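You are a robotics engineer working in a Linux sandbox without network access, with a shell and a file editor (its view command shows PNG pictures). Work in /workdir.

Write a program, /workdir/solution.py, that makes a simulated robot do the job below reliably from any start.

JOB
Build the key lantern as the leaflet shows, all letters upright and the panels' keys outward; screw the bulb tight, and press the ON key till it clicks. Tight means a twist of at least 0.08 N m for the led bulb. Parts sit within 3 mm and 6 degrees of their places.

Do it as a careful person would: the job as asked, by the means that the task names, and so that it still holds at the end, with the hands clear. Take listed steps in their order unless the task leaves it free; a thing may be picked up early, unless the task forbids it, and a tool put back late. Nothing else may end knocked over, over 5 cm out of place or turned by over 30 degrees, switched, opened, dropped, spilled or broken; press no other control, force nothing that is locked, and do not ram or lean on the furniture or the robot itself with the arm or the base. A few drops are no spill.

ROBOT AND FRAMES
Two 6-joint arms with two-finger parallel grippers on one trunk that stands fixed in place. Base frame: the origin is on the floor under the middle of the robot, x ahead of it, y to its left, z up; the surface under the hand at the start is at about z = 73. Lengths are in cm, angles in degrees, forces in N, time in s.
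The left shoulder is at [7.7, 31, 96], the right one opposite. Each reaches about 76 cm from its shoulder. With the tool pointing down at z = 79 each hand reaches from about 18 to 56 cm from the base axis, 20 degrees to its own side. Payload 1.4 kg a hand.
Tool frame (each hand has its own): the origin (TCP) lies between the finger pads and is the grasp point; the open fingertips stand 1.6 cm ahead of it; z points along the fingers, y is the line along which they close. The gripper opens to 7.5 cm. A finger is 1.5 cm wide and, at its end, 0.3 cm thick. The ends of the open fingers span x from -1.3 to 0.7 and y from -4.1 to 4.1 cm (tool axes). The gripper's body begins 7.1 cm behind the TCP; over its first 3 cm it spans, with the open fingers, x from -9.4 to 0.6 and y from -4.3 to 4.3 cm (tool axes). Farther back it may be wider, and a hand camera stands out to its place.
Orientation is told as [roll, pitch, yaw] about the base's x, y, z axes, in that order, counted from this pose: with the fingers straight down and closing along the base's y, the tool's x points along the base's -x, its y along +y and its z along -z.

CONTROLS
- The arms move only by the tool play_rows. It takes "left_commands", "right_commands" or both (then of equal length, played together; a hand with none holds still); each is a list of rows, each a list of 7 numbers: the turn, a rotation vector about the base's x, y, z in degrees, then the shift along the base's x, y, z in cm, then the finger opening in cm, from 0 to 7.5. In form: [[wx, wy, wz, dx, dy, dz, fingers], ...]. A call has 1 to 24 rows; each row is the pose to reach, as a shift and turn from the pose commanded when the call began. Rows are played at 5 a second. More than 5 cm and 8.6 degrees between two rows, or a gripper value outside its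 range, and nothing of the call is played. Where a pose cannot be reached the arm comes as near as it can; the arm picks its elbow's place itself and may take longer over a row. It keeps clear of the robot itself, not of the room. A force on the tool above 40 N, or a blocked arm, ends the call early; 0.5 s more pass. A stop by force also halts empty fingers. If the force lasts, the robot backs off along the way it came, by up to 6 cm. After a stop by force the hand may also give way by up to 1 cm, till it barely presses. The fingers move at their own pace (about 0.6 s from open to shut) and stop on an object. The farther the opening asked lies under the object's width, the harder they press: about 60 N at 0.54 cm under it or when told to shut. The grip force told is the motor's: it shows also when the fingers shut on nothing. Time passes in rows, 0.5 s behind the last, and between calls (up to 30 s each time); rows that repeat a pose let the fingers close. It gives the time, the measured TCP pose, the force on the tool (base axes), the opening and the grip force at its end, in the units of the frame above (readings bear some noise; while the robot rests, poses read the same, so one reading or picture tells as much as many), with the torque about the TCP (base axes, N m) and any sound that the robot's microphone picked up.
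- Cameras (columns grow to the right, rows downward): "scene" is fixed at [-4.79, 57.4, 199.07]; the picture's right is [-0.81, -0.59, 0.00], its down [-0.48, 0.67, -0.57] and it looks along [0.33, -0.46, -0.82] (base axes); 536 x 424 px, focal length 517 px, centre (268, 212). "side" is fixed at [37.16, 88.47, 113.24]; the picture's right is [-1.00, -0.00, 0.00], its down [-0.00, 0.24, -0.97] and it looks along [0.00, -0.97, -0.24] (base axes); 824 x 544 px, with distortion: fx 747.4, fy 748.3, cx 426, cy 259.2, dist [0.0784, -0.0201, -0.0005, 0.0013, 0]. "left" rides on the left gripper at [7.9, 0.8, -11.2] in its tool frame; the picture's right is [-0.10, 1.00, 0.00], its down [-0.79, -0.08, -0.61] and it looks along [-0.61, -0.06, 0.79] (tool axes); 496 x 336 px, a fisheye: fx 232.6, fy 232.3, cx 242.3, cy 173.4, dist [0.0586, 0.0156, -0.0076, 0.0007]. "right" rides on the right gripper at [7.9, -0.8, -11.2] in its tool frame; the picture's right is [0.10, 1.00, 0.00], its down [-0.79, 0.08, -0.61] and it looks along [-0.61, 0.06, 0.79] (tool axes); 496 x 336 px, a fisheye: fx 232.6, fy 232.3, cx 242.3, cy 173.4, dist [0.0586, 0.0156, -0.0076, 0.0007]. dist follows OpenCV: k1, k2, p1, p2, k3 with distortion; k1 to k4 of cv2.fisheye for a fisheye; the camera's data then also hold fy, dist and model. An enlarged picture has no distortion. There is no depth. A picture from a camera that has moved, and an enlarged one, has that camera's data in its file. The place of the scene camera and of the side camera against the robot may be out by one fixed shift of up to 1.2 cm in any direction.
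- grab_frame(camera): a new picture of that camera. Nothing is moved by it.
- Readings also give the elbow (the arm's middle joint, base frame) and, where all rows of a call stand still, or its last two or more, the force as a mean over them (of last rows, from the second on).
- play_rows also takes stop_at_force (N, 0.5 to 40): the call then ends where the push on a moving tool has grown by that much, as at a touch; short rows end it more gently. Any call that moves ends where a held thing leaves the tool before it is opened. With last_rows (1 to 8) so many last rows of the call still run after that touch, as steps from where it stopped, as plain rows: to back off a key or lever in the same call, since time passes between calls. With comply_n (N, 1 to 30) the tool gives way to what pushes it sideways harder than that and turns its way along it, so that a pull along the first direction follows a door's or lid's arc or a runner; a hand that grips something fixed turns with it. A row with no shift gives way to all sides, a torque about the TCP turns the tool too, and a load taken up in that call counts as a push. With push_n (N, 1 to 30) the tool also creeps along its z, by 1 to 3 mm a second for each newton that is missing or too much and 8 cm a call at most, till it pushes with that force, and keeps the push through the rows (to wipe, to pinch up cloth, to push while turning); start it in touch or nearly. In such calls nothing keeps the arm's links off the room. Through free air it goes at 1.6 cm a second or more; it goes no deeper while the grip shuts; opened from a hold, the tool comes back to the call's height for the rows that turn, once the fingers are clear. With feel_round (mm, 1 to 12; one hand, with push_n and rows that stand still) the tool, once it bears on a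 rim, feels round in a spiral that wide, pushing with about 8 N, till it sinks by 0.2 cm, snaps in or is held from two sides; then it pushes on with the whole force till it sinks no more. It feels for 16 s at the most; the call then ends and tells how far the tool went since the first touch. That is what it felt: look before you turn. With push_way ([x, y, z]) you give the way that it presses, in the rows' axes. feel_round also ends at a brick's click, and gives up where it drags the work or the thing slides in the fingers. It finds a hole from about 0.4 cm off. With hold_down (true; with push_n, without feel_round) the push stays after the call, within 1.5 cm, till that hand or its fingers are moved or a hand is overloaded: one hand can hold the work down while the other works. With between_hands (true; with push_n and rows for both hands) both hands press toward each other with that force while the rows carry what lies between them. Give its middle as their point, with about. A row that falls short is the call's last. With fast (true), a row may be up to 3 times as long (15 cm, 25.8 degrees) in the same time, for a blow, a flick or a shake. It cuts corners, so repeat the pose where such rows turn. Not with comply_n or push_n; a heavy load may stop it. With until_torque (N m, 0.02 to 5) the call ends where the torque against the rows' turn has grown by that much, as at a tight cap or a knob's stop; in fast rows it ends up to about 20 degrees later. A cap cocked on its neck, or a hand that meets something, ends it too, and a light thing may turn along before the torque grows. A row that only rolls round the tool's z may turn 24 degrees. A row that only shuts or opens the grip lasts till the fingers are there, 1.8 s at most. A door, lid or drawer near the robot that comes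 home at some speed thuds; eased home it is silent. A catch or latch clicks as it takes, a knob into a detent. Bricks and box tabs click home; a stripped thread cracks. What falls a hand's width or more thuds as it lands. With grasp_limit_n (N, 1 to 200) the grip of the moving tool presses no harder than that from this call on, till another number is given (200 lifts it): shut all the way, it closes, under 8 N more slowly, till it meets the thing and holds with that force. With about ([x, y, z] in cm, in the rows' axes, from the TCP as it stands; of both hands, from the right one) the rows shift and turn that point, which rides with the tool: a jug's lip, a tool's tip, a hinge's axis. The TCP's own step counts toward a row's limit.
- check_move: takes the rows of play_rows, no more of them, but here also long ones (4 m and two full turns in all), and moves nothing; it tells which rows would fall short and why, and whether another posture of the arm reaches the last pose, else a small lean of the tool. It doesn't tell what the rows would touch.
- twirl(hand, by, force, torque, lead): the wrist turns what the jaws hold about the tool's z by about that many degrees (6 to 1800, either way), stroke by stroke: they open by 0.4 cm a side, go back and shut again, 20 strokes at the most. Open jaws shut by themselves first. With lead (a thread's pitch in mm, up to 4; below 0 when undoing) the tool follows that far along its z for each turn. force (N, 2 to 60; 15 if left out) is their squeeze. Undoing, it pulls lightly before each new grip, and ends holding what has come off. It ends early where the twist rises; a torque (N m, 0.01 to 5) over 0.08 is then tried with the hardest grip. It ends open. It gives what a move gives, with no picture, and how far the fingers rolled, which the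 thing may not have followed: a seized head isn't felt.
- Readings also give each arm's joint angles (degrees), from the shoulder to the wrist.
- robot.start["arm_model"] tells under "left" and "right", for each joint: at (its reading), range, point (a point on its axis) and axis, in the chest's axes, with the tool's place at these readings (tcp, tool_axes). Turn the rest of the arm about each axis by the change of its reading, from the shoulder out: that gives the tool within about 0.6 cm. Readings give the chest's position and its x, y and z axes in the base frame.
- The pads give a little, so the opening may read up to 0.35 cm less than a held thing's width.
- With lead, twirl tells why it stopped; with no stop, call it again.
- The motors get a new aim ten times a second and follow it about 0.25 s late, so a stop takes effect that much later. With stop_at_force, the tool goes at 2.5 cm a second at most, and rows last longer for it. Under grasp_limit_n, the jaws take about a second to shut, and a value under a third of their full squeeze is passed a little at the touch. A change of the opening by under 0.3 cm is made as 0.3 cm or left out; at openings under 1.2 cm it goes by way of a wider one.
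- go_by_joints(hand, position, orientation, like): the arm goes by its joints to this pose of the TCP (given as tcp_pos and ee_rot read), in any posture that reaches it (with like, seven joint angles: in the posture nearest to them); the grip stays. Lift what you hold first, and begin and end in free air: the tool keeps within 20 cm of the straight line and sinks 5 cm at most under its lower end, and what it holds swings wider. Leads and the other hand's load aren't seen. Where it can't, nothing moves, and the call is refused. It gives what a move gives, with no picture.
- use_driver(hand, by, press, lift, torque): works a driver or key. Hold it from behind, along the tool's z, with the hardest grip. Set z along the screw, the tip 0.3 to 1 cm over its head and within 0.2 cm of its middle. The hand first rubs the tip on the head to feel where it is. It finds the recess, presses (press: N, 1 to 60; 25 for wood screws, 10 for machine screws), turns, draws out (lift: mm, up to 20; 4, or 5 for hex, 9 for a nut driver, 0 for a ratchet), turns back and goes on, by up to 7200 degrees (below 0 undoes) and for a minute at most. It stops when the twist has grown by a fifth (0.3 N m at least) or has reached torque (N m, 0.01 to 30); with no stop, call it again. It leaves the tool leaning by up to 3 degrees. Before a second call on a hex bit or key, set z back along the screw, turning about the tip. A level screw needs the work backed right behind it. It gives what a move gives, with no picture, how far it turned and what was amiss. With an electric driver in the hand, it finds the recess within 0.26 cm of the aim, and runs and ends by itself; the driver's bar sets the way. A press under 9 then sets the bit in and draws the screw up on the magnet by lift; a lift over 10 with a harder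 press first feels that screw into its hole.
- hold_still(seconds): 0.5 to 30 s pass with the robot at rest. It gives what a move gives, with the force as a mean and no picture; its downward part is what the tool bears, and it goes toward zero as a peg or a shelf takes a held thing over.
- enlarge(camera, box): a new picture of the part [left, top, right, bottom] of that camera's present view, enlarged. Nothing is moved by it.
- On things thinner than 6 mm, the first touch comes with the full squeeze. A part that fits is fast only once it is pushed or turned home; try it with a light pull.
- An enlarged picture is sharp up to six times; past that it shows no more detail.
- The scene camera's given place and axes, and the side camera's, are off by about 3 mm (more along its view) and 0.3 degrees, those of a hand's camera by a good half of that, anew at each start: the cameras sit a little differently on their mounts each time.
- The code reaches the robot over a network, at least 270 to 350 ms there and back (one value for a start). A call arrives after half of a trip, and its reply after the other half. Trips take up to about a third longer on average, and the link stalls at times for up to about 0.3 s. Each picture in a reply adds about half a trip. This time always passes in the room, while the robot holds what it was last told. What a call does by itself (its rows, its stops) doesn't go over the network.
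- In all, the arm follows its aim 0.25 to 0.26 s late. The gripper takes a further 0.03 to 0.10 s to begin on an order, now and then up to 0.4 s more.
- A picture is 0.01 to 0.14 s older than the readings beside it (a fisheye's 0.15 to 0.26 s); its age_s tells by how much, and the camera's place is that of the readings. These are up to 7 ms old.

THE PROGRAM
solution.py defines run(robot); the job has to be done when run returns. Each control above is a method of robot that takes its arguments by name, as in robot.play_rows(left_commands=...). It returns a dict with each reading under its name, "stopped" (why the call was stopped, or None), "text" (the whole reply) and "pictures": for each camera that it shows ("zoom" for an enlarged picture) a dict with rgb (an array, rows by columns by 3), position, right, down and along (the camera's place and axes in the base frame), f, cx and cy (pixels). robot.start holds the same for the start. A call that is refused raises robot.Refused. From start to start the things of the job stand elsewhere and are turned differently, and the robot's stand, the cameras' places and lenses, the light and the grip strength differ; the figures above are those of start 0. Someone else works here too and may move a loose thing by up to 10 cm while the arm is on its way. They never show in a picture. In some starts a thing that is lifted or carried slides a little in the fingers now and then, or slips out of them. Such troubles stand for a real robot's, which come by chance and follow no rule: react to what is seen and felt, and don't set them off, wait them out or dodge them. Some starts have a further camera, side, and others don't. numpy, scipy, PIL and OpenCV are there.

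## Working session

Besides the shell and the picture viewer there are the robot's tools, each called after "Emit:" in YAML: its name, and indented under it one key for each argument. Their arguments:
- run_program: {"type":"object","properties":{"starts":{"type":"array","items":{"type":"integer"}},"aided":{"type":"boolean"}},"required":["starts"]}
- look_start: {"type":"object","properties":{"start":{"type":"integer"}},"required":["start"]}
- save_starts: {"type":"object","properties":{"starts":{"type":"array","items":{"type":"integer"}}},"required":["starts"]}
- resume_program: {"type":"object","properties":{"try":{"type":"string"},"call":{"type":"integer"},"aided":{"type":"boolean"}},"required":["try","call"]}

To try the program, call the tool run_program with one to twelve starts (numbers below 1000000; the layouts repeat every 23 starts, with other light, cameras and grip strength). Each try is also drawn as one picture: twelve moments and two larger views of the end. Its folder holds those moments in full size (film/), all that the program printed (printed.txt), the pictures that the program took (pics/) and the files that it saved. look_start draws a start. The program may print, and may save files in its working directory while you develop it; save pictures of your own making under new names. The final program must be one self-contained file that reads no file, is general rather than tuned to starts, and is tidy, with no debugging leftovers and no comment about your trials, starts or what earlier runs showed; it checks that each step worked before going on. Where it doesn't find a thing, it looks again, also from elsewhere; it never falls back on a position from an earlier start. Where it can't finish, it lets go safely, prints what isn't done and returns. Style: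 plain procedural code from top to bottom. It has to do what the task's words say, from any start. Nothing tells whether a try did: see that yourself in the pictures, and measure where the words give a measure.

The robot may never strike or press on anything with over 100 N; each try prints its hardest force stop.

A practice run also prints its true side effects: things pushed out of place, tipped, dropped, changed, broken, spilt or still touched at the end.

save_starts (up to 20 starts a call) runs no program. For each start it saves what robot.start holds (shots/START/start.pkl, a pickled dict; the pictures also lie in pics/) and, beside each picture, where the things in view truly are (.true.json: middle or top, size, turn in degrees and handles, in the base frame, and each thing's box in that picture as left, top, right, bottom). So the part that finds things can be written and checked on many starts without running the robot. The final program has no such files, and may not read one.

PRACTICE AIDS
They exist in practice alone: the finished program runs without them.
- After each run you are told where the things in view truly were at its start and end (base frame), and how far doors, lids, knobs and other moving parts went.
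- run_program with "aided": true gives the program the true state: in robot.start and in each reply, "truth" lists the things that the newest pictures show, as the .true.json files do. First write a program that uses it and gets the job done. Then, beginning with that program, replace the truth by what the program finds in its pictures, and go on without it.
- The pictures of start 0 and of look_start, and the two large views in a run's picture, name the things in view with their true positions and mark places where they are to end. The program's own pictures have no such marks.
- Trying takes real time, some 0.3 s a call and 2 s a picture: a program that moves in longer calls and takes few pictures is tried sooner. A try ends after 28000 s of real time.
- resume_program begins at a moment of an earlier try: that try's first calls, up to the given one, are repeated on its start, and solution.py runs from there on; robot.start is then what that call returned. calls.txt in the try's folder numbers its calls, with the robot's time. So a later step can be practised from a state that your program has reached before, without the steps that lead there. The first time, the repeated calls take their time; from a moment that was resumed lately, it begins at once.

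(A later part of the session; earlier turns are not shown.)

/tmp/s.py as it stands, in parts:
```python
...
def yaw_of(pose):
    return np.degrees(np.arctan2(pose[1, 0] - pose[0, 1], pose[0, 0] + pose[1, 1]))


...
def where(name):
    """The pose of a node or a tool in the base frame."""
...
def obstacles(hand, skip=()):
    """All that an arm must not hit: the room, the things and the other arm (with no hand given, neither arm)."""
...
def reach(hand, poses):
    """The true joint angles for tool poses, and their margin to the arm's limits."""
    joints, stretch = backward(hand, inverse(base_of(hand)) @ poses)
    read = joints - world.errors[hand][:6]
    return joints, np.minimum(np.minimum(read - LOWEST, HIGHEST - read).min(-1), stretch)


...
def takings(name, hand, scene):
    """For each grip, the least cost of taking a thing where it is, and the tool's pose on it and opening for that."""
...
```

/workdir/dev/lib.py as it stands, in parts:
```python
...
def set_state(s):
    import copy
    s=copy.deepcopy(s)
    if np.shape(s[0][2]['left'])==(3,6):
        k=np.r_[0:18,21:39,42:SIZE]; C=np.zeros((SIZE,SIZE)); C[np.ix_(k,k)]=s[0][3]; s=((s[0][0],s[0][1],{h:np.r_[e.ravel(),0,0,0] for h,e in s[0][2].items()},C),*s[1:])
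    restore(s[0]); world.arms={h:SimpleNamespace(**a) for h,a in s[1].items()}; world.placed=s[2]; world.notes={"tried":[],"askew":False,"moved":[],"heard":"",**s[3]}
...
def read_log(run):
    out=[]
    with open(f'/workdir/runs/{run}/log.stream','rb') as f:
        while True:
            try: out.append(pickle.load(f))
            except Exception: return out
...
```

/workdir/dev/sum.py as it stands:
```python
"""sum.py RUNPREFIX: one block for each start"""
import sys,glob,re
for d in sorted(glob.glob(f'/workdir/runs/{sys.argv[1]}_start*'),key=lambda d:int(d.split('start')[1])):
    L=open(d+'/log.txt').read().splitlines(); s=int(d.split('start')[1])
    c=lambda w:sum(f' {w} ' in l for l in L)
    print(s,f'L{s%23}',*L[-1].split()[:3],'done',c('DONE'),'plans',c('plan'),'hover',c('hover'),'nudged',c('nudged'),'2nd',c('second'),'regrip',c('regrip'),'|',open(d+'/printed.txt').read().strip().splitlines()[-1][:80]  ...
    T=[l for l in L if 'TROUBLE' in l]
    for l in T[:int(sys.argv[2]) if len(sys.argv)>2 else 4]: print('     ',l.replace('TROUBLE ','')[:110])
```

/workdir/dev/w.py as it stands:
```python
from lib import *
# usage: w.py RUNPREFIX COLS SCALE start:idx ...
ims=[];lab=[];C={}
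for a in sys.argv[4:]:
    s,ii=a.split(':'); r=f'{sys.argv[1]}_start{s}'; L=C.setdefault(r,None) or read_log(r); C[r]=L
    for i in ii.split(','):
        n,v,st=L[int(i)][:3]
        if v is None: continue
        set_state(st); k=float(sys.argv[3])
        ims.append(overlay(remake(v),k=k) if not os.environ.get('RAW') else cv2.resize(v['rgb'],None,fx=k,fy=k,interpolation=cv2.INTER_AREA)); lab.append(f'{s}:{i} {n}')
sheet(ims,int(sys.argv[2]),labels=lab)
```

Emit:
run_program:
  starts: [7007,436,437,438,439,440,441,442,443,444,445,446]
  aided: false

```text
start 7007: the program ran to its end; ended at 333 s after 155 calls; force stops 0; side effects: none; picture: runs/052_start7007/film.png
truly, at the start (base frame, cm): lantern plinth middle [50.0, -10.5, 75.7], turned 100.0 degrees; frosted tube middle [60.8, 4.6, 75.4], turned 88.0 degrees; corner post middle [57.5, -35.3, 81.1], turned 86.0 degrees; corner post middle [57.1, -40.9, 81.1], turned -4.0 degrees; corner post middle [56.7, -46.5, 81.1], turned 86.0 degrees; corner post middle [56.3, -52.1, 81.1], turned 176.0 degrees; cream key panel middle [37.2, 22.6, 79.4], turned -99.0 degrees; red key panel middle [42.6, 21.8, 79.4], turned -99.0 degrees; cream key panel middle [53.2, 20.2, 79.4], turned -99.0 degrees; red key panel middle [47.9, 21.0, 79.4], turned -99.0 degrees; top frame middle [37.7, -32.8, 74.4], turned -14.0 degrees; lantern roof middle [40.0, -55.5, 75.5], turned 118.0 degrees; led bulb middle [34.5, 7.5, 75.3], turned -95.0 degrees; red keycap middle [49.3, -44.6, 74.6], turned 118.0 degrees; post board middle [48.2, -43.1, 74.5], turned -94.0 degrees; panel board middle [45.1, 16.4, 74.9], turned -99.0 degrees
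truly, at the end (base frame, cm): lantern plinth middle [50.0, -10.5, 75.7], turned 100.0 degrees; frosted tube middle [60.8, 4.6, 75.4], turned 88.0 degrees; corner post middle [57.5, -35.3, 81.1], turned 86.0 degrees; corner post middle [57.1, -40.9, 81.1], turned -4.0 degrees; corner post middle [56.7, -46.5, 81.1], turned 86.0 degrees; corner post middle [38.8, -18.2, 73.9], turned -149.0 degrees; cream key panel middle [37.2, 22.6, 79.4], turned -99.0 degrees; red key panel middle [42.6, 21.8, 79.4], turned -99.0 degrees; cream key panel middle [53.2, 20.2, 79.4], turned -99.0 degrees; red key panel middle [47.9, 21.0, 79.4], turned -99.0 degrees; top frame middle [37.7, -32.8, 74.4], turned -14.0 degrees; lantern roof middle [40.0, -55.5, 75.5], turned 118.0 degrees; led bulb middle [34.5, 7.5, 75.3], turned -95.0 degrees; red keycap middle [56.8, -9.3, 77.5], turned 100.0 degrees; post board middle [48.2, -43.1, 74.5], turned -94.0 degrees
the left arm cannot reach
cpu 60 placed 0

start 436: the program ran to its end; ended at 1851 s after 931 calls; force stops 0; side effects: none; picture: runs/052_start436/film.png
truly, at the start (base frame, cm): lantern plinth middle [50.0, -8.9, 75.7], turned 134.0 degrees; frosted tube middle [59.2, 8.7, 77.9], turned 65.0 degrees; corner post middle [60.8, -30.6, 81.1], turned 87.0 degrees; corner post middle [60.6, -36.2, 81.1], turned -3.0 degrees; corner post middle [60.3, -41.8, 81.1], turned 87.0 degrees; corner post middle [60.1, -47.4, 81.1], turned 177.0 degrees; cream key panel middle [44.2, 28.5, 79.4], turned -100.0 degrees; red key panel middle [49.5, 27.6, 79.4], turned -100.0 degrees; cream key panel middle [60.2, 25.6, 79.4], turned -100.0 degrees; red key panel middle [54.8, 26.6, 79.4], turned -100.0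 degrees; top frame middle [49.8, -31.5, 74.5], turned -77.0 degrees; lantern roof middle [39.8, -48.6, 75.5], turned -146.0 degrees; led bulb middle [47.6, 15.8, 75.3], turned -165.0 degrees; red keycap middle [54.5, -43.0, 74.6], turned -106.0 degrees; panel board middle [51.9, 22.0, 74.9], turned -100.0 degrees; post board middle [51.8, -38.6, 74.5], turned -93.0 degrees
truly, at the end (base frame, cm): lantern plinth middle [43.1, -6.1, 75.7], turned 86.0 degrees; frosted tube middle [41.6, -6.0, 80.2], turned 58.0 degrees; corner post middle [46.2, -11.3, 81.3], turned 87.0 degrees; corner post middle [36.2, -10.7, 81.3], turned -3.0 degrees; corner post middle [46.9, -1.3, 81.3], turned 176.0 degrees; corner post middle [36.9, -0.7, 81.3], turned -94.0 degrees; cream key panel middle [36.1, -5.7, 81.7], turned -94.0 degrees; red key panel middle [41.2, -11.5, 81.7], turned -4.0 degrees; cream key panel middle [47.0, -6.4, 81.7], turned 86.0 degrees; red key panel middle [42.0, -0.5, 81.7], turned 176.0 degrees; top frame middle [41.6, -6.1, 88.0], turned -4.0 degrees; lantern roof middle [41.6, -6.1, 89.6], turned -93.0 degrees; led bulb middle [41.5, -6.0, 79.9], turned 173.0 degrees; red keycap middle [50.0, -6.5, 77.4], turned 87.0 degrees; post board middle [51.8, -38.6, 74.5], turned -93.0 degrees
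cpu 188 placed 13

start 437: the program ran to its end; ended at 1154 s after 599 calls; force stops 0; side effects: none; picture: runs/052_start437/film.png
truly, at the start (base frame, cm): lantern plinth middle [46.4, -10.2, 75.7], turned -80.0 degrees; frosted tube middle [57.2, 3.9, 77.9], turned 136.0 degrees; corner post middle [61.0, -36.8, 81.1], turned 82.0 degrees; corner post middle [60.2, -42.3, 81.1], turned -8.0 degrees; corner post middle [59.4, -47.9, 81.1], turned 82.0 degrees; corner post middle [58.6, -53.4, 81.1], turned 172.0 degrees; cream key panel middle [40.1, 20.3, 79.4], turned -92.0 degrees; red key panel middle [45.5, 20.1, 79.4], turned -92.0 degrees; cream key panel middle [56.3, 19.7, 79.4], turned -92.0 degrees; red key panel middle [50.9, 19.9, 79.4], turned -92.0 degrees; top frame middle [44.1, -36.0, 74.5], turned 111.0 degrees; lantern roof middle [43.6, -55.0, 75.5], turned -84.0 degrees; led bulb middle [40.6, 3.5, 75.2], turned -79.0 degrees; red keycap middle [60.5, -33.1, 74.6], turned 11.0 degrees; panel board middle [48.7, 15.0, 74.9], turned -92.0 degrees; post board middle [51.2, -43.9, 74.5], turned -98.0 degrees
truly, at the end (base frame, cm): lantern plinth middle [41.6, -8.3, 75.7], turned 171.0 degrees; frosted tube middle [41.4, -9.8, 80.2], turned 130.0 degrees; corner post middle [45.5, -15.6, 81.4], turned 80.0 degrees; corner post middle [35.6, -14.0, 81.3], turned -8.0 degrees; corner post middle [47.1, -5.6, 81.4], turned 172.0 degrees; corner post middle [37.1, -4.2, 81.3], turned -99.0 degrees; cream key panel middle [42.2, -4.4, 81.7], turned 171.0 degrees; red key panel middle [35.9, -9.0, 81.7], turned -99.0 degrees; cream key panel middle [40.5, -15.3, 81.7], turned -9.0 degrees; red key panel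 middle [46.8, -10.7, 81.7], turned 81.0 degrees; top frame middle [41.3, -9.9, 88.0], turned 172.0 degrees; lantern roof middle [41.4, -9.8, 89.6], turned 172.0 degrees; led bulb middle [41.4, -9.9, 79.9], turned 168.0 degrees; red keycap middle [42.6, -1.4, 77.4], turned 171.0 degrees; post board middle [51.2, -43.9, 74.5], turned -98.0 degrees
cpu 107 placed 13

start 438: the program ran to its end; ended at 1273 s after 627 calls; force stops 0; side effects: none; picture: runs/052_start438/film.png
truly, at the start (base frame, cm): lantern plinth middle [47.7, -7.4, 75.7], turned -85.0 degrees; frosted tube middle [54.3, 3.5, 77.1], turned 62.0 degrees; corner post middle [60.9, -29.0, 81.1], turned 96.0 degrees; corner post middle [61.4, -34.6, 81.1], turned 6.0 degrees; corner post middle [62.0, -40.2, 81.1], turned 96.0 degrees; corner post middle [62.6, -45.7, 81.1], turned -174.0 degrees; cream key panel middle [43.0, 26.1, 79.4], turned -88.0 degrees; red key panel middle [48.4, 26.3, 79.4], turned -88.0 degrees; cream key panel middle [59.2, 26.7, 79.4], turned -88.0 degrees; red key panel middle [53.8, 26.5, 79.4], turned -88.0 degrees; top frame middle [51.3, -26.9, 74.5], turned 11.0 degrees; lantern roof middle [41.9, -52.4, 75.4], turned 42.0 degrees; led bulb middle [34.4, 35.2, 74.4], turned -140.0 degrees; red keycap middle [36.8, -31.7, 73.7], turned 35.0 degrees; post board middle [53.1, -38.3, 74.5], turned -84.0 degrees
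truly, at the end (base frame, cm): lantern plinth middle [40.4, -8.5, 75.7], turned 81.0 degrees; frosted tube middle [38.8, -8.3, 80.2], turned 73.0 degrees; corner post middle [42.9, -14.0, 81.3], turned 81.0 degrees; corner post middle [33.0, -12.4, 81.4], turned -9.0 degrees; corner post middle [44.5, -4.1, 81.4], turned 171.0 degrees; corner post middle [34.6, -2.5, 81.3], turned -99.0 degrees; cream key panel middle [33.3, -7.3, 81.7], turned -99.0 degrees; red key panel middle [37.9, -13.7, 81.7], turned -9.0 degrees; cream key panel middle [44.2, -9.1, 81.7], turned 81.0 degrees; red key panel middle [39.6, -2.8, 81.7], turned 171.0 degrees; top frame middle [38.8, -8.3, 88.0], turned 81.0 degrees; lantern roof middle [38.8, -8.3, 89.6], turned 171.0 degrees; led bulb middle [38.8, -8.3, 79.9], turned -4.0 degrees; red keycap middle [47.2, -9.6, 77.4], turned 81.0 degrees; post board middle [53.1, -38.3, 74.5], turned -84.0 degrees
cpu 128 placed 13

start 439: the program ran to its end; ended at 1323 s after 650 calls; force stops 0; side effects: none; picture: runs/052_start439/film.png
truly, at the start (base frame, cm): lantern plinth middle [45.6, -2.5, 75.7], turned -110.0 degrees; frosted tube middle [55.8, 22.0, 77.9], turned -18.0 degrees; corner post middle [53.5, -20.6, 81.1], turned 90.0 degrees; corner post middle [53.5, -26.2, 81.1], turned 0.0 degrees; corner post middle [53.5, -31.8, 81.1], turned 90.0 degrees; corner post middle [53.5, -37.4, 81.1], turned 180.0 degrees; cream key panel middle [36.2, 34.1, 79.4], turned -95.0 degrees; red key panel middle [41.6, 33.6, 79.4], turned -95.0 degrees; cream key panel middle [52.3, 32.6, 79.4], turned -95.0 degrees; red key panel middle [46.9, 33.1, 79.4], turned -95.0 degrees; top frame middle [40.8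, -23.8, 74.5], turned -90.0 degrees; lantern roof middle [31.7, -36.9, 75.4], turned -172.0 degrees; led bulb middle [25.4, 28.4, 74.4], turned 40.0 degrees; red keycap middle [58.2, -41.2, 73.9], turned -9.0 degrees; post board middle [44.8, -29.0, 74.5], turned -90.0 degrees; panel board middle [44.5, 28.3, 74.9], turned -95.0 degrees
truly, at the end (base frame, cm): lantern plinth middle [32.4, 3.0, 75.7], turned 82.0 degrees; frosted tube middle [30.8, 3.3, 80.2], turned -48.0 degrees; corner post middle [35.1, -2.4, 81.4], turned 82.0 degrees; corner post middle [25.2, -0.9, 81.4], turned -8.0 degrees; corner post middle [36.5, 7.5, 81.3], turned 172.0 degrees; corner post middle [26.6, 9.0, 81.4], turned -98.0 degrees; cream key panel middle [36.3, 2.5, 81.7], turned 82.0 degrees; red key panel middle [31.6, 8.8, 81.7], turned 171.0 degrees; cream key panel middle [25.4, 4.1, 81.7], turned -98.0 degrees; red key panel middle [30.0, -2.1, 81.7], turned -8.0 degrees; top frame middle [30.8, 3.3, 88.0], turned -98.0 degrees; lantern roof middle [30.7, 3.3, 89.6], turned -8.0 degrees; led bulb middle [30.8, 3.3, 79.9], turned -15.0 degrees; red keycap middle [39.3, 2.1, 77.4], turned 82.0 degrees; panel board middle [44.5, 28.3, 74.9], turned -95.0 degrees; post board middle [44.8, -29.0, 74.5], turned -90.0 degrees
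cpu 145 placed 13

start 440: the program ran to its end; ended at 1163 s after 574 calls; force stops 0; side effects: none; picture: runs/052_start440/film.png
truly, at the start (base frame, cm): lantern plinth middle [48.5, -8.3, 75.7], turned 17.0 degrees; frosted tube middle [46.5, 11.3, 77.9], turned -24.0 degrees; corner post middle [56.1, -35.9, 81.1], turned 84.0 degrees; corner post middle [55.5, -41.5, 81.1], turned -6.0 degrees; corner post middle [54.9, -47.0, 81.1], turned 84.0 degrees; corner post middle [54.3, -52.6, 81.1], turned 174.0 degrees; cream key panel middle [37.6, 21.9, 79.4], turned -91.0 degrees; red key panel middle [43.0, 21.9, 79.4], turned -91.0 degrees; cream key panel middle [53.8, 21.7, 79.4], turned -91.0 degrees; red key panel middle [48.4, 21.8, 79.4], turned -91.0 degrees; top frame middle [42.0, -32.3, 74.5], turned 45.0 degrees; lantern roof middle [35.1, -53.0, 75.5], turned 9.0 degrees; led bulb middle [56.1, 36.9, 74.4], turned -99.0 degrees; red keycap middle [57.5, -32.5, 74.6], turned -23.0 degrees; panel board middle [46.3, 16.8, 74.9], turned -91.0 degrees; post board middle [46.5, -43.3, 74.5], turned -96.0 degrees
truly, at the end (base frame, cm): lantern plinth middle [38.7, -5.9, 75.7], turned 83.0 degrees; frosted tube middle [37.2, -5.6, 80.2], turned 139.0 degrees; corner post middle [41.5, -11.3, 81.4], turned 83.0 degrees; corner post middle [31.6, -10.0, 81.4], turned -7.0 degrees; corner post middle [42.8, -1.3, 81.4], turned 173.0 degrees; corner post middle [32.8, -0.1, 81.4], turned -97.0 degrees; cream key panel middle [42.6, -6.4, 81.7], turned 83.0 degrees; red key panel middle [36.4, -11.1, 81.7], turned -7.0 degrees; cream key panel middle [31.7, -5.0, 81.7], turned -97.0 degrees; red key panel middle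 [37.8, -0.2, 81.7], turned 173.0 degrees; top frame middle [37.2, -5.7, 88.0], turned 173.0 degrees; lantern roof middle [37.2, -5.7, 89.6], turned -7.0 degrees; led bulb middle [37.2, -5.7, 79.9], turned -58.0 degrees; red keycap middle [45.6, -6.7, 77.4], turned 84.0 degrees; post board middle [46.5, -43.3, 74.5], turned -96.0 degrees
cpu 112 placed 13

start 441: the program ran to its end; ended at 1202 s after 607 calls; force stops 0; side effects: none; picture: runs/052_start441/film.png
truly, at the start (base frame, cm): lantern plinth middle [49.7, 2.5, 75.7], turned -128.0 degrees; frosted tube middle [55.3, 23.6, 77.9], turned -146.0 degrees; corner post middle [53.5, -20.6, 81.1], turned 90.0 degrees; corner post middle [53.5, -26.2, 81.1], turned 0.0 degrees; corner post middle [53.5, -31.8, 81.1], turned 90.0 degrees; corner post middle [53.5, -37.4, 81.1], turned 180.0 degrees; cream key panel middle [36.0, 33.0, 79.4], turned -90.0 degrees; red key panel middle [41.4, 33.0, 79.4], turned -90.0 degrees; cream key panel middle [52.2, 33.0, 79.4], turned -90.0 degrees; red key panel middle [46.8, 33.0, 79.4], turned -90.0 degrees; top frame middle [33.7, -18.7, 74.3], turned -20.0 degrees; lantern roof middle [31.0, -39.4, 75.3], turned 52.0 degrees; led bulb middle [30.7, 42.0, 74.4], turned 127.0 degrees; red keycap middle [57.2, -42.5, 74.0], turned -65.0 degrees; panel board middle [44.8, 28.0, 74.9], turned -90.0 degrees; post board middle [44.8, -29.0, 74.5], turned -90.0 degrees
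truly, at the end (base frame, cm): lantern plinth middle [36.3, 5.3, 75.7], turned -177.0 degrees; frosted tube middle [36.3, 3.6, 80.2], turned 168.0 degrees; corner post middle [41.1, 8.9, 81.3], turned -177.0 degrees; corner post middle [31.6, -1.6, 81.4], turned 3.0 degrees; corner post middle [41.6, -1.1, 81.3], turned 93.0 degrees; corner post middle [31.1, 8.5, 81.4], turned -87.0 degrees; cream key panel middle [36.6, -1.8, 81.7], turned 3.0 degrees; red key panel middle [41.9, 4.0, 81.7], turned 93.0 degrees; cream key panel middle [36.1, 9.2, 81.7], turned -177.0 degrees; red key panel middle [30.8, 3.4, 81.7], turned -87.0 degrees; top frame middle [36.3, 3.7, 88.0], turned 3.0 degrees; lantern roof middle [36.3, 3.6, 89.6], turned -177.0 degrees; led bulb middle [36.3, 3.7, 79.9], turned -47.0 degrees; red keycap middle [35.9, 12.2, 77.4], turned -176.0 degrees; panel board middle [44.8, 28.0, 74.9], turned -90.0 degrees; post board middle [44.8, -29.0, 74.5], turned -90.0 degrees
cpu 133 placed 13

start 442: the program ran to its end; ended at 1212 s after 621 calls; force stops 0; side effects: none; picture: runs/052_start442/film.png
truly, at the start (base frame, cm): lantern plinth middle [52.7, -10.7, 75.7], turned -149.0 degrees; frosted tube middle [64.3, 7.4, 77.2], turned 39.0 degrees; corner post middle [58.1, -34.0, 81.1], turned 86.0 degrees; corner post middle [57.6, -39.6, 81.1], turned -4.0 degrees; corner post middle [57.2, -45.2, 81.1], turned 86.0 degrees; corner post middle [56.8, -50.8, 81.1], turned 176.0 degrees; cream key panel middle [40.3, 24.4, 79.4], turned -96.0 degrees; red key panel middle [45.7, 23.8, 79.4], turned -96.0 degrees; cream key panel middle [56.4, 22.6, 79.4], turned -96.0 degrees; red key panel middle [51.1,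 23.2, 79.4], turned -96.0 degrees; top frame middle [48.3, -34.9, 74.5], turned -100.0 degrees; lantern roof middle [38.3, -52.0, 75.5], turned -32.0 degrees; led bulb middle [35.6, 5.2, 74.4], turned -68.0 degrees; red keycap middle [50.1, -52.0, 74.6], turned 7.0 degrees; panel board middle [48.5, 18.4, 74.9], turned -96.0 degrees; post board middle [48.7, -41.7, 74.5], turned -94.0 degrees
truly, at the end (base frame, cm): lantern plinth middle [39.9, -6.3, 75.7], turned 88.0 degrees; frosted tube middle [38.3, -6.3, 80.2], turned 91.0 degrees; corner post middle [43.2, -11.4, 81.3], turned 88.0 degrees; corner post middle [33.2, -11.1, 81.3], turned -2.0 degrees; corner post middle [43.4, -1.4, 81.3], turned 178.0 degrees; corner post middle [33.4, -1.1, 81.3], turned -92.0 degrees; cream key panel middle [43.8, -6.4, 81.7], turned 89.0 degrees; red key panel middle [38.4, -0.8, 81.7], turned 178.0 degrees; cream key panel middle [32.8, -6.1, 81.7], turned -92.0 degrees; red key panel middle [38.1, -11.8, 81.7], turned -2.0 degrees; top frame middle [38.3, -6.3, 88.0], turned -1.0 degrees; lantern roof middle [38.3, -6.3, 89.5], turned -2.0 degrees; led bulb middle [38.3, -6.3, 79.9], turned 88.0 degrees; red keycap middle [46.8, -6.5, 77.4], turned 88.0 degrees; post board middle [48.7, -41.7, 74.5], turned -94.0 degrees
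cpu 121 placed 13

start 443: the program ran to its end; ended at 1269 s after 648 calls; force stops 0; side effects: none; picture: runs/052_start443/film.png
truly, at the start (base frame, cm): lantern plinth middle [49.2, -10.3, 75.7], turned -41.0 degrees; frosted tube middle [59.4, 4.7, 75.4], turned 0.0 degrees; corner post middle [62.4, -34.9, 81.1], turned 79.0 degrees; corner post middle [61.3, -40.3, 81.1], turned -11.0 degrees; corner post middle [60.3, -45.8, 81.1], turned 79.0 degrees; corner post middle [59.2, -51.3, 81.1], turned 169.0 degrees; cream key panel middle [42.7, 27.2, 79.4], turned -89.0 degrees; red key panel middle [48.1, 27.3, 79.4], turned -89.0 degrees; cream key panel middle [58.9, 27.5, 79.4], turned -89.0 degrees; red key panel middle [53.5, 27.4, 79.4], turned -89.0 degrees; top frame middle [49.3, -35.5, 74.5], turned -101.0 degrees; lantern roof middle [43.9, -47.7, 75.5], turned -101.0 degrees; led bulb middle [48.7, 6.6, 74.4], turned -35.0 degrees; red keycap middle [50.0, -50.5, 74.6], turned 168.0 degrees; panel board middle [51.5, 22.4, 74.9], turned -89.0 degrees; post board middle [52.3, -41.4, 74.5], turned -101.0 degrees
truly, at the end (base frame, cm): lantern plinth middle [43.7, -6.2, 75.7], turned 4.0 degrees; frosted tube middle [43.7, -4.6, 80.2], turned -157.0 degrees; corner post middle [49.0, -9.2, 81.4], turned 94.0 degrees; corner post middle [39.0, -10.0, 81.4], turned 4.0 degrees; corner post middle [48.3, 0.8, 81.3], turned -176.0 degrees; corner post middle [38.3, 0.0, 81.3], turned -86.0 degrees; cream key panel middle [43.2, 0.9, 81.7], turned -176.0 degrees; red key panel middle [49.2, -4.2, 81.7], turned 94.0 degrees; cream key panel middle [44.0, -10.1, 81.7], turned 4.0 degrees; red key panel middle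 [38.1, -5.0, 81.7], turned -86.0 degrees; top frame middle [43.6, -4.6, 88.0], turned 4.0 degrees; lantern roof middle [43.6, -4.7, 89.6], turned -86.0 degrees; led bulb middle [43.6, -4.6, 79.9], turned 123.0 degrees; red keycap middle [44.3, -13.1, 77.4], turned 4.0 degrees; post board middle [52.3, -41.4, 74.5], turned -101.0 degrees
cpu 117 placed 13

start 444: the program ran to its end; ended at 1269 s after 664 calls; force stops 0; side effects: none; picture: runs/052_start444/film.png
truly, at the start (base frame, cm): lantern plinth middle [48.8, -5.9, 75.7], turned -76.0 degrees; frosted tube middle [47.6, 17.8, 77.9], turned -85.0 degrees; corner post middle [54.3, -23.7, 81.1], turned 85.0 degrees; corner post middle [53.8, -29.3, 81.1], turned -5.0 degrees; corner post middle [53.3, -34.8, 81.1], turned 85.0 degrees; corner post middle [52.8, -40.4, 81.1], turned 175.0 degrees; cream key panel middle [39.3, 36.6, 79.4], turned -100.0 degrees; red key panel middle [44.6, 35.7, 79.4], turned -100.0 degrees; cream key panel middle [55.3, 33.8, 79.4], turned -100.0 degrees; red key panel middle [50.0, 34.8, 79.4], turned -100.0 degrees; top frame middle [41.4, -28.8, 74.5], turned 88.0 degrees; lantern roof middle [37.1, -42.1, 75.5], turned -35.0 degrees; led bulb middle [60.1, 16.7, 74.4], turned -86.0 degrees; red keycap middle [58.4, -22.4, 74.2], turned -54.0 degrees; panel board middle [47.1, 30.2, 74.9], turned -100.0 degrees; post board middle [44.9, -31.3, 74.5], turned -95.0 degrees
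truly, at the end (base frame, cm): lantern plinth middle [37.7, -2.3, 75.7], turned 1.0 degrees; frosted tube middle [37.7, -0.7, 80.2], turned 78.0 degrees; corner post middle [42.6, 4.4, 81.3], turned -179.0 degrees; corner post middle [32.8, -5.8, 81.3], turned 1.0 degrees; corner post middle [42.8, -5.6, 81.3], turned 91.0 degrees; corner post middle [32.6, 4.2, 81.3], turned -89.0 degrees; cream key panel middle [37.5, 4.8, 81.7], turned -179.0 degrees; red key panel middle [43.2, -0.5, 81.7], turned 91.0 degrees; cream key panel middle [37.8, -6.2, 81.7], turned 1.0 degrees; red key panel middle [32.2, -0.8, 81.7], turned -89.0 degrees; top frame middle [37.6, -0.7, 88.0], turned 91.0 degrees; lantern roof middle [37.6, -0.6, 89.6], turned 1.0 degrees; led bulb middle [37.7, -0.7, 79.9], turned -1.0 degrees; red keycap middle [37.9, -9.2, 77.4], turned 2.0 degrees; post board middle [44.9, -31.3, 74.5], turned -95.0 degrees; panel board middle [47.1, 30.2, 74.9], turned -100.0 degrees
cpu 140 placed 13

start 445: the program ran to its end; ended at 1427 s after 672 calls; force stops 0; side effects: none; picture: runs/052_start445/film.png
truly, at the start (base frame, cm): lantern plinth middle [48.3, -6.5, 75.7], turned 145.0 degrees; frosted tube middle [62.4, 12.7, 77.9], turned 115.0 degrees; corner post middle [61.3, -31.2, 81.1], turned 78.0 degrees; corner post middle [60.1, -36.7, 81.1], turned -12.0 degrees; corner post middle [58.9, -42.2, 81.1], turned 78.0 degrees; corner post middle [57.7, -47.6, 81.1], turned 168.0 degrees; cream key panel middle [41.9, 25.8, 79.4], turned -84.0 degrees; red key panel middle [47.2, 26.4, 79.4], turned -84.0 degrees; cream key panel middle [58.0, 27.4, 79.4], turned -84.0 degrees; red key panel middle [52.6, 26.9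, 79.4], turned -84.0 degrees; top frame middle [45.5, -27.8, 74.5], turned 21.0 degrees; lantern roof middle [38.6, -41.2, 75.5], turned 174.0 degrees; led bulb middle [41.8, 16.9, 75.3], turned -147.0 degrees; red keycap middle [46.6, -44.6, 74.6], turned -135.0 degrees; post board middle [51.0, -37.6, 74.5], turned -102.0 degrees
truly, at the end (base frame, cm): lantern plinth middle [42.9, -3.7, 75.7], turned -86.0 degrees; frosted tube middle [44.5, -3.5, 80.2], turned 117.0 degrees; corner post middle [49.1, 1.8, 81.3], turned -176.0 degrees; corner post middle [39.9, -8.9, 81.3], turned 6.0 degrees; corner post middle [49.8, -8.2, 81.3], turned 94.0 degrees; corner post middle [39.1, 1.1, 81.4], turned -86.0 degrees; cream key panel middle [50.0, -3.3, 81.7], turned 94.0 degrees; red key panel middle [44.1, 2.0, 81.7], turned -176.0 degrees; cream key panel middle [58.0, 27.4, 79.4], turned -84.0 degrees; red key panel middle [31.8, 13.5, 73.7], turned -68.0 degrees; top frame middle [45.5, -27.8, 74.5], turned 21.0 degrees; lantern roof middle [38.6, -41.2, 75.5], turned 174.0 degrees; led bulb middle [44.5, -3.6, 79.9], turned 174.0 degrees; red keycap middle [36.0, -4.1, 77.4], turned -88.0 degrees; post board middle [51.0, -37.6, 74.5], turned -102.0 degrees
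no hand can get at the panel 3
cpu 147 placed 9

start 446: the program ran to its end; ended at 1187 s after 606 calls; force stops 0; side effects: none; picture: runs/052_start446/film.png
truly, at the start (base frame, cm): lantern plinth middle [41.3, -20.2, 75.7], turned -66.0 degrees; frosted tube middle [51.2, -0.1, 77.9], turned 77.0 degrees; corner post middle [47.9, -38.1, 81.1], turned 90.0 degrees; corner post middle [47.9, -43.7, 81.1], turned 0.0 degrees; corner post middle [47.9, -49.3, 81.1], turned 90.0 degrees; corner post middle [47.9, -54.9, 81.1], turned -180.0 degrees; cream key panel middle [32.0, 14.9, 79.4], turned -94.0 degrees; red key panel middle [37.4, 14.5, 79.4], turned -94.0 degrees; cream key panel middle [48.1, 13.8, 79.4], turned -94.0 degrees; red key panel middle [42.8, 14.1, 79.4], turned -94.0 degrees; top frame middle [36.1, -39.0, 74.5], turned -177.0 degrees; lantern roof middle [27.3, -57.6, 75.5], turned -146.0 degrees; led bulb middle [43.8, 1.4, 75.3], turned -47.0 degrees; red keycap middle [43.9, -48.8, 74.6], turned 3.0 degrees; post board middle [39.2, -46.5, 74.5], turned -90.0 degrees; panel board middle [40.4, 9.3, 74.9], turned -94.0 degrees
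truly, at the end (base frame, cm): lantern plinth middle [34.5, -12.7, 75.7], turned 70.0 degrees; frosted tube middle [33.0, -12.2, 80.2], turned 46.0 degrees; corner post middle [26.6, -15.2, 81.4], turned -20.0 degrees; corner post middle [36.0, -18.6, 81.4], turned 70.0 degrees; corner post middle [39.4, -9.2, 81.4], turned 160.0 degrees; corner post middle [30.0, -5.8, 81.3], turned -110.0 degrees; cream key panel middle [27.8, -10.3, 81.7], turned -110.0 degrees; red key panel middle [34.9, -7.0, 81.7], turned 160.0 degrees; cream key panel middle [38.2, -14.0, 81.7], turned 70.0 degrees; red key panel middle [31.1, -17.4, 81.7], turned -20.0 degrees; top frame middle [33.0, -12.1, 88.0], turned -20.0 degrees; lantern roof middle [33.0, -12.1, 89.6], turned -20.0 degrees; led bulb middle [33.0, -12.2, 79.9], turned 125.0 degrees; red keycap middle [41.0, -15.1, 77.4], turned 71.0 degrees; post board middle [39.2, -46.5, 74.5], turned -90.0 degrees
cpu 118 placed 13
```

```bash
cd /workdir; python3 dev/sum.py 052 7; sed -n '/SURVEYED/,$p' runs/052_start7007/log.txt | cut -c1-170 | tail -60
```

```text
436 L22 576 c930 t=1845 done 15 plans 18 hover 24 nudged 3 2nd 23 regrip 1 | cpu 188 placed 13
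      145 c223 t=484 bulb the right arm cannot reach
      217 c320 t=685 bulb the bulb does not go into its place
      249 c383 t=819 bulb the bulb is not as it was
437 L0 363 c598 t=1148 done 15 plans 14 hover 14 nudged 3 2nd 7 regrip 1 | cpu 107 placed 13
438 L1 388 c626 t=1266 done 15 plans 15 hover 14 nudged 5 2nd 7 regrip 1 | cpu 128 placed 13
       46 c84 t=198 plinth no way to bring the plinth to its place
439 L2 413 c648 t=1313 done 15 plans 18 hover 14 nudged 3 2nd 6 regrip 0 | cpu 145 placed 13
440 L3 362 c573 t=1156 done 15 plans 15 hover 13 nudged 1 2nd 5 regrip 1 | cpu 112 placed 13
441 L4 366 c606 t=1195 done 15 plans 16 hover 13 nudged 0 2nd 7 regrip 0 | cpu 133 placed 13
       49 c97 t=215 keycap the keycap is not as it was
442 L5 374 c620 t=1206 done 15 plans 15 hover 13 nudged 2 2nd 6 regrip 1 | cpu 121 placed 13
443 L6 401 c647 t=1263 done 15 plans 14 hover 16 nudged 7 2nd 8 regrip 1 | cpu 117 placed 13
444 L7 409 c663 t=1263 done 15 plans 17 hover 15 nudged 2 2nd 7 regrip 1 | cpu 140 placed 13
       52 c99 t=207 keycap the fingers missed the keycap
      386 c627 t=1202 roof the right arm was stopped: stopped in row 6 (right hand): the held thing left the tool; t
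445 L8 379 c671 t=1422 done 11 plans 12 hover 11 nudged 3 2nd 8 regrip 1 | cpu 147 placed 9
      333 c578 t=1158 panel 3 the left arm was stopped: stopped in row 19 (left hand): the held thing left the tool;
      345 c603 t=1218 panel 3 no hand can get at the panel 3
      350 c613 t=1248 panel 3 no hand can get at the panel 3
      355 c623 t=1279 panel 3 no hand can get at the panel 3
      360 c633 t=1308 panel 3 no hand can get at the panel 3
      365 c643 t=1339 panel 3 no hand can get at the panel 3
      370 c653 t=1368 panel 3 no hand can get at the panel 3
446 L9 383 c604 t=1178 done 15 plans 14 hover 14 nudged 2 2nd 7 regrip 1 | cpu 118 placed 13
7007 L15 104 c154 t=328 done 1 plans 2 hover 1 nudged 0 2nd 0 regrip 0 | cpu 60 placed 0
       72 c121 t=266 keycap the left arm cannot reach
       76 c126 t=278 keycap the left arm cannot reach
       80 c130 t=286 keycap the left arm cannot reach
       84 c134 t=293 keycap the left arm cannot reach
       88 c138 t=300 keycap the left arm cannot reach
       92 c142 t=307 keycap the left arm cannot reach
       96 c146 t=314 keycap the left arm cannot reach
 45 c82 t=196 round plinth [ 0.88  0.86 58.87]
 46 c82 t=196 round panel board [  0.61   0.74 120.98]
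 47 c83 t=196 refit post 4 [ 0.85  4.   38.01 38.71 37.52]
 48 c92 t=211 identify post 4 [ 0.73 25.85  0.  ]
 49 c94 t=216 identify post 4 [ 0.83 37.5   0.  ]
 50 c96 t=221 refit post 4 [ 0.86  1.   39.98 37.4  35.51]
 51 c96 t=221 plan keycap ('right', 65, 30, 40)
 52 c99 t=232 round post board [ 0.6   0.83 38.37]
 53 c99 t=232 round frame [ 0.58  0.79 22.56]
 54 c100 t=232 refit keycap [0.82 1.   9.04 7.75 6.96]
 55 c100 t=232 letters keycap [2.5  0.75]
 56 c102 t=234 refit keycap [ 0.87  1.   10.49  9.34  9.11]
 57 c102 t=234 letters keycap [3.53 0.56]
 58 c105 t=240 closed keycap [ 1.69  0.06 -0.04  0.12  0.03 -0.08 -0.34]
 59 c107 t=242 refit keycap [0.85 1.   6.58 5.63 4.84]
 60 c107 t=242 onward keycap 33.0
 61 c109 t=248 refit keycap [0.79 1.   5.6  4.73 4.22]
 62 c111 t=251 refit keycap [0.79 1.   5.63 4.55 4.  ]
 63 c114 t=256 hover keycap [ 0.01  0.04  0.94  0.01 -0.13  0.14]
 64 c115 t=258 landed keycap [-0.08 -0.08  0.15 -0.56  0.23 -0.06]
 65 c116 t=258 refit keycap [0.81 1.   5.88 4.93 4.3 ]
 66 c116 t=258 seen keycap [-0.06 -0.14  0.12 -0.62  0.22 -0.05]
 67 c117 t=261 sunk keycap [-0.06 -0.16  0.04 -0.61  0.12 -0.07]
 68 c121 t=266 refit keycap [0.81 1.   9.59 9.26 8.65]
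 69 c121 t=266 letters keycap [2.56 0.96]
 70 c121 t=266 left keycap [-0.09 -0.07  0.1   0.48  0.08 -0.07]
 71 c121 t=266 press  ('left', 20)
 72 c121 t=266 TROUBLE keycap the left arm cannot reach
 73 c124 t=274 identify plinth [ 0.84 71.93  0.  ]
 74 c126 t=278 refit keycap [0.78 1.   8.96 7.65 6.98]
 75 c126 t=278 press  ('left', 20)
 76 c126 t=278 TROUBLE keycap the left arm cannot reach
 77 c128 t=282 identify plinth [ 0.77 65.18  0.  ]
 78 c130 t=286 refit keycap [0.76 1.   8.31 7.68 7.06]
 79 c130 t=286 press  ('left', 20)
 80 c130 t=286 TROUBLE keycap the left arm cannot reach
 81 c132 t=290 identify plinth [ 0.82 67.15  0.  ]
 82 c134 t=293 refit keycap [0.79 1.   9.37 7.54 7.16]
 83 c134 t=293 press  ('left', 20)
 84 c134 t=293 TROUBLE keycap the left arm cannot reach
 85 c136 t=297 identify plinth [ 0.77 57.28  0.  ]
 86 c138 t=300 refit keycap [0.75 1.   8.02 7.08 6.43]
 87 c138 t=300 press  ('left', 20)
 88 c138 t=300 TROUBLE keycap the left arm cannot reach
 89 c140 t=304 identify plinth [ 0.77 57.28  0.  ]
 90 c142 t=307 refit keycap [0.74 1.   7.86 6.88 6.  ]
 91 c142 t=307 press  ('left', 20)
 92 c142 t=307 TROUBLE keycap the left arm cannot reach
 93 c144 t=311 identify plinth [ 0.85 79.26  0.  ]
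 94 c146 t=314 refit keycap [0.81 1.   9.48 7.57 7.04]
 95 c146 t=314 press  ('left', 20)
 96 c146 t=314 TROUBLE keycap the left arm cannot reach
 97 c148 t=317 identify plinth [ 0.87 82.82  0.  ]
 98 c150 t=321 refit keycap [0.82 1.   9.89 8.27 7.65]
 99 c150 t=321 press  ('left', 20)
100 c150 t=321 TROUBLE keycap the left arm cannot reach
101 c152 t=324 identify plinth [ 0.79 62.2   0.  ]
102 c154 t=328 refit keycap [0.72 1.   7.31 6.62 6.09]
103 c154 t=328 press  ('left', 20)
104 c154 t=328 TROUBLE keycap the left arm cannot reach
```

```bash
cd /workdir; tail -62 runs/052_start445/log.txt | cut -c1-170
```

```text
318 c553 t=1111 seen panel 2 [-0.04 -0.17 10.54 -0.21  0.03 -0.13]
319 c554 t=1114 sunk panel 2 [-0.05 -0.12  7.71 -0.08  0.16 -0.08]
320 c555 t=1116 sunk panel 2 [ 0.04 -0.1   4.58 -0.    0.09 -0.13]
321 c556 t=1118 sunk panel 2 [ 0.03 -0.02  1.48 -0.1   0.18 -0.06]
322 c557 t=1120 sunk panel 2 [ 0.1  -0.18  0.09 -0.02  0.11 -0.23]
323 c561 t=1125 refit panel 2 [ 0.87  1.   28.96 27.35 26.43]
324 c561 t=1125 left panel 2 [ 0.03 -0.05  0.08 -0.04 -0.51 -0.46]
325 c561 t=1125 DONE panel 2 
326 c561 t=1125 plan panel 3 ('left', 39, 22, 50)
327 c564 t=1134 round panel board [ 0.62  0.77 88.75]
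328 c565 t=1134 refit panel 3 [ 0.88  1.   28.83 27.12 25.9 ]
329 c569 t=1140 refit panel 3 [ 0.84  1.   29.43 27.36 26.06]
330 c573 t=1147 closed panel 3 [ 0.32  0.06  0.   -0.26 -0.22  0.1  -0.04]
331 c575 t=1149 refit panel 3 [ 0.85  1.   26.44 24.5  24.4 ]
332 c575 t=1149 onward panel 3 18.0
333 c578 t=1158 TROUBLE panel 3 the left arm was stopped: stopped in row 19 (left hand): the held thing left the tool; the commanded pose is now the measured one
334 c581 t=1162 refit panel 3 [   0.17    1.    -60.46  -61.2  -108.96]
335 c583 t=1166 refit panel 3 [   0.12    1.    -47.78  -69.63 -108.96]
336 c586 t=1172 wide left 
337 c587 t=1172 identify panel 3 [ 0.75 18.48  0.  ]
338 c589 t=1180 identify panel 3 [ 0.85 24.26  0.  ]
339 c591 t=1184 refit panel 3 [ 0.99  1.   27.12 25.18 24.  ]
340 c594 t=1193 identify plinth [  0.7  113.91   0.  ]
341 c596 t=1198 identify plinth [  0.76 151.47   0.  ]
342 c599 t=1209 identify panel 3 [ 0.77 19.63  0.  ]
343 c601 t=1213 identify panel 3 [ 0.85 24.4   0.  ]
344 c603 t=1218 refit panel 3 [ 0.9  12.   21.07 12.39 24.59]
345 c603 t=1218 TROUBLE panel 3 no hand can get at the panel 3
346 c606 t=1227 identify plinth [  0.7  113.91   0.  ]
347 c608 t=1233 identify plinth [  0.75 158.27   0.  ]
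348 c611 t=1244 identify panel 3 [ 0.85 24.75  0.  ]
349 c613 t=1248 refit panel 3 [ 0.84  1.   24.27 22.5  21.41]
350 c613 t=1248 TROUBLE panel 3 no hand can get at the panel 3
351 c616 t=1258 identify plinth [  0.71 123.95   0.  ]
352 c618 t=1263 identify plinth [  0.7  136.04   0.  ]
353 c621 t=1274 identify panel 3 [ 0.8  17.93  0.  ]
354 c623 t=1279 refit panel 3 [ 0.89  1.   26.98 25.03 23.87]
355 c623 t=1279 TROUBLE panel 3 no hand can get at the panel 3
356 c626 t=1288 identify plinth [  0.71 123.4    0.  ]
357 c628 t=1293 identify plinth [  0.73 137.78   0.  ]
358 c631 t=1304 identify panel 3 [ 0.84 24.09  0.  ]
359 c633 t=1308 refit panel 3 [ 0.82  1.   22.75 21.1  20.03]
360 c633 t=1308 TROUBLE panel 3 no hand can get at the panel 3
361 c636 t=1317 identify plinth [  0.7  106.11   0.  ]
362 c638 t=1323 identify plinth [  0.72 114.01   0.  ]
363 c641 t=1334 identify panel 3 [ 0.81 22.18  0.  ]
364 c643 t=1339 refit panel 3 [ 0.87  1.   25.94 24.04 22.81]
365 c643 t=1339 TROUBLE panel 3 no hand can get at the panel 3
366 c646 t=1348 identify plinth [  0.71 113.92   0.  ]
367 c648 t=1353 identify plinth [  0.76 152.88   0.  ]
368 c651 t=1363 identify panel 3 [ 0.82 18.53  0.  ]
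369 c653 t=1368 refit panel 3 [ 0.87  1.   26.08 24.28 23.12]
370 c653 t=1368 TROUBLE panel 3 no hand can get at the panel 3
371 c656 t=1377 identify plinth [  0.73 129.76   0.  ]
372 c659 t=1387 identify panel 3 [ 0.82 22.97  0.  ]
373 c661 t=1392 refit panel 3 [ 0.84  1.   23.89 22.04 20.97]
374 c661 t=1392 TROUBLE panel 3 no hand can get at the panel 3
375 c664 t=1401 identify plinth [  0.71 125.25   0.  ]
376 c666 t=1407 identify plinth [  0.73 156.19   0.  ]
377 c669 t=1418 identify panel 3 [ 0.81 22.2   0.  ]
378 c671 t=1422 refit panel 3 [ 0.91  1.   28.01 26.02 24.81]
379 c671 t=1422 TROUBLE panel 3 no hand can get at the panel 3
```

```bash
cd /workdir; sed -n 22,46p runs/052_start7007/log.txt | cut -c1-170; cd dev; cat > z.py <<'E'
from lib import *
L=read_log('052_start7007')
i=[k for k,e in enumerate(L) if e[0].startswith('site')][0]
set_state(L[i][2]); lib_report=report
globals()['report']=lambda *a: print(a[0],a[3] if len(a)>3 else '')
for h in HANDS: print(h,world.errors[h][:6].round(1),world.errors[h][6:12].round(1),world.errors[h][18:].round(1))
print(where('plinth')[:3,3],yaw_of(where('plinth')))
scene=obstacles(None,['plinth'])
for h in HANDS:
    c=takings('plinth',h,scene)[0]; print(h,np.sort(c)[:5])
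    j,m=reach(h,where('plinth')@GRIPS['plinth'].poses); print(m.max(), j[m.argmax()].round(0))
E
python3 z.py; python3 w.py 052 3 1.0 445:337,338,339,342,343,344
```

```text
 21 c38 t=79 identify plinth [ 0.81 67.14  0.  ]
 22 c40 t=84 identify keycap [0.79 7.55 1.  ]
 23 c42 t=89 identify keycap [0.8  7.51 1.  ]
 24 c44 t=94 identify keycap [ 0.9  10.68  1.  ]
 25 c48 t=110 identify bulb [0.76 5.93 1.  ]
 26 c50 t=116 identify tube [ 0.84 20.46  1.  ]
 27 c53 t=128 identify frame [ 0.75 41.36  0.  ]
 28 c55 t=133 identify roof [ 0.85 39.7   0.  ]
 29 c59 t=144 posts  [[0, 20, -11, 0], [0, 12, -23, -5], [12, 24, -12, 0], [24, 0, 0, -12]]
 30 c63 t=154 rack panel 1 [52.97 -0.09  0.27]
 31 c64 t=154 rack panel 2 [55.39  0.87  0.53]
 32 c65 t=154 rack panel 3 [41.19  0.97  0.26]
 33 c66 t=154 rack panel 4 [27.09 -0.02  0.45]
 34 c66 t=154 SURVEYED  
 35 c66 t=154 site  [  48.42  -11.53   99.9  1502.89 1502.89]
 36 c66 t=154 DONE plinth 
 37 c66 t=154 bars post 4 keycap
 38 c66 t=154 plan post 4 ('right', 106, 13, 72)
 39 c71 t=173 refit post 4 [ 0.93  1.   27.18 25.28 22.44]
 40 c75 t=178 refit post 4 [ 0.93  1.   42.74 40.02 30.45]
 41 c77 t=183 closed post 4 [ 1.73  0.07 -0.1  -0.04  0.23 -0.04 -0.1 ]
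 42 c79 t=185 refit post 4 [ 0.9   1.   46.38 44.03 43.94]
 43 c79 t=185 onward post 4 inf
 44 c79 t=185 stopover post 4 [ 41.07 -23.39  73.89  88.09]
 45 c82 t=196 round plinth [ 0.88  0.86 58.87]
left [-0.3 -0.  -0.4  1.2 -2.9 -2.1] [ 0.   0.4 -0.2  0.1  0.   0. ] [ 0.6 -0.2  0. ]
right [-0.1 -0.3 -0.9 -6.3  1.  -0. ] [ 0.   0.3 -0.9 -0.2  0.   0. ] [-3.5 -0.4 -0.7]
[ 48.42 -11.53  76.2 ] 99.90377195984453
left [inf inf inf inf inf]
-7.60427469794422 [45. 83. 14. 64. 91.  4.]
right [inf inf inf inf inf]
45.97189383282404 [22. 49. 77. 34. 91.  2.]
```

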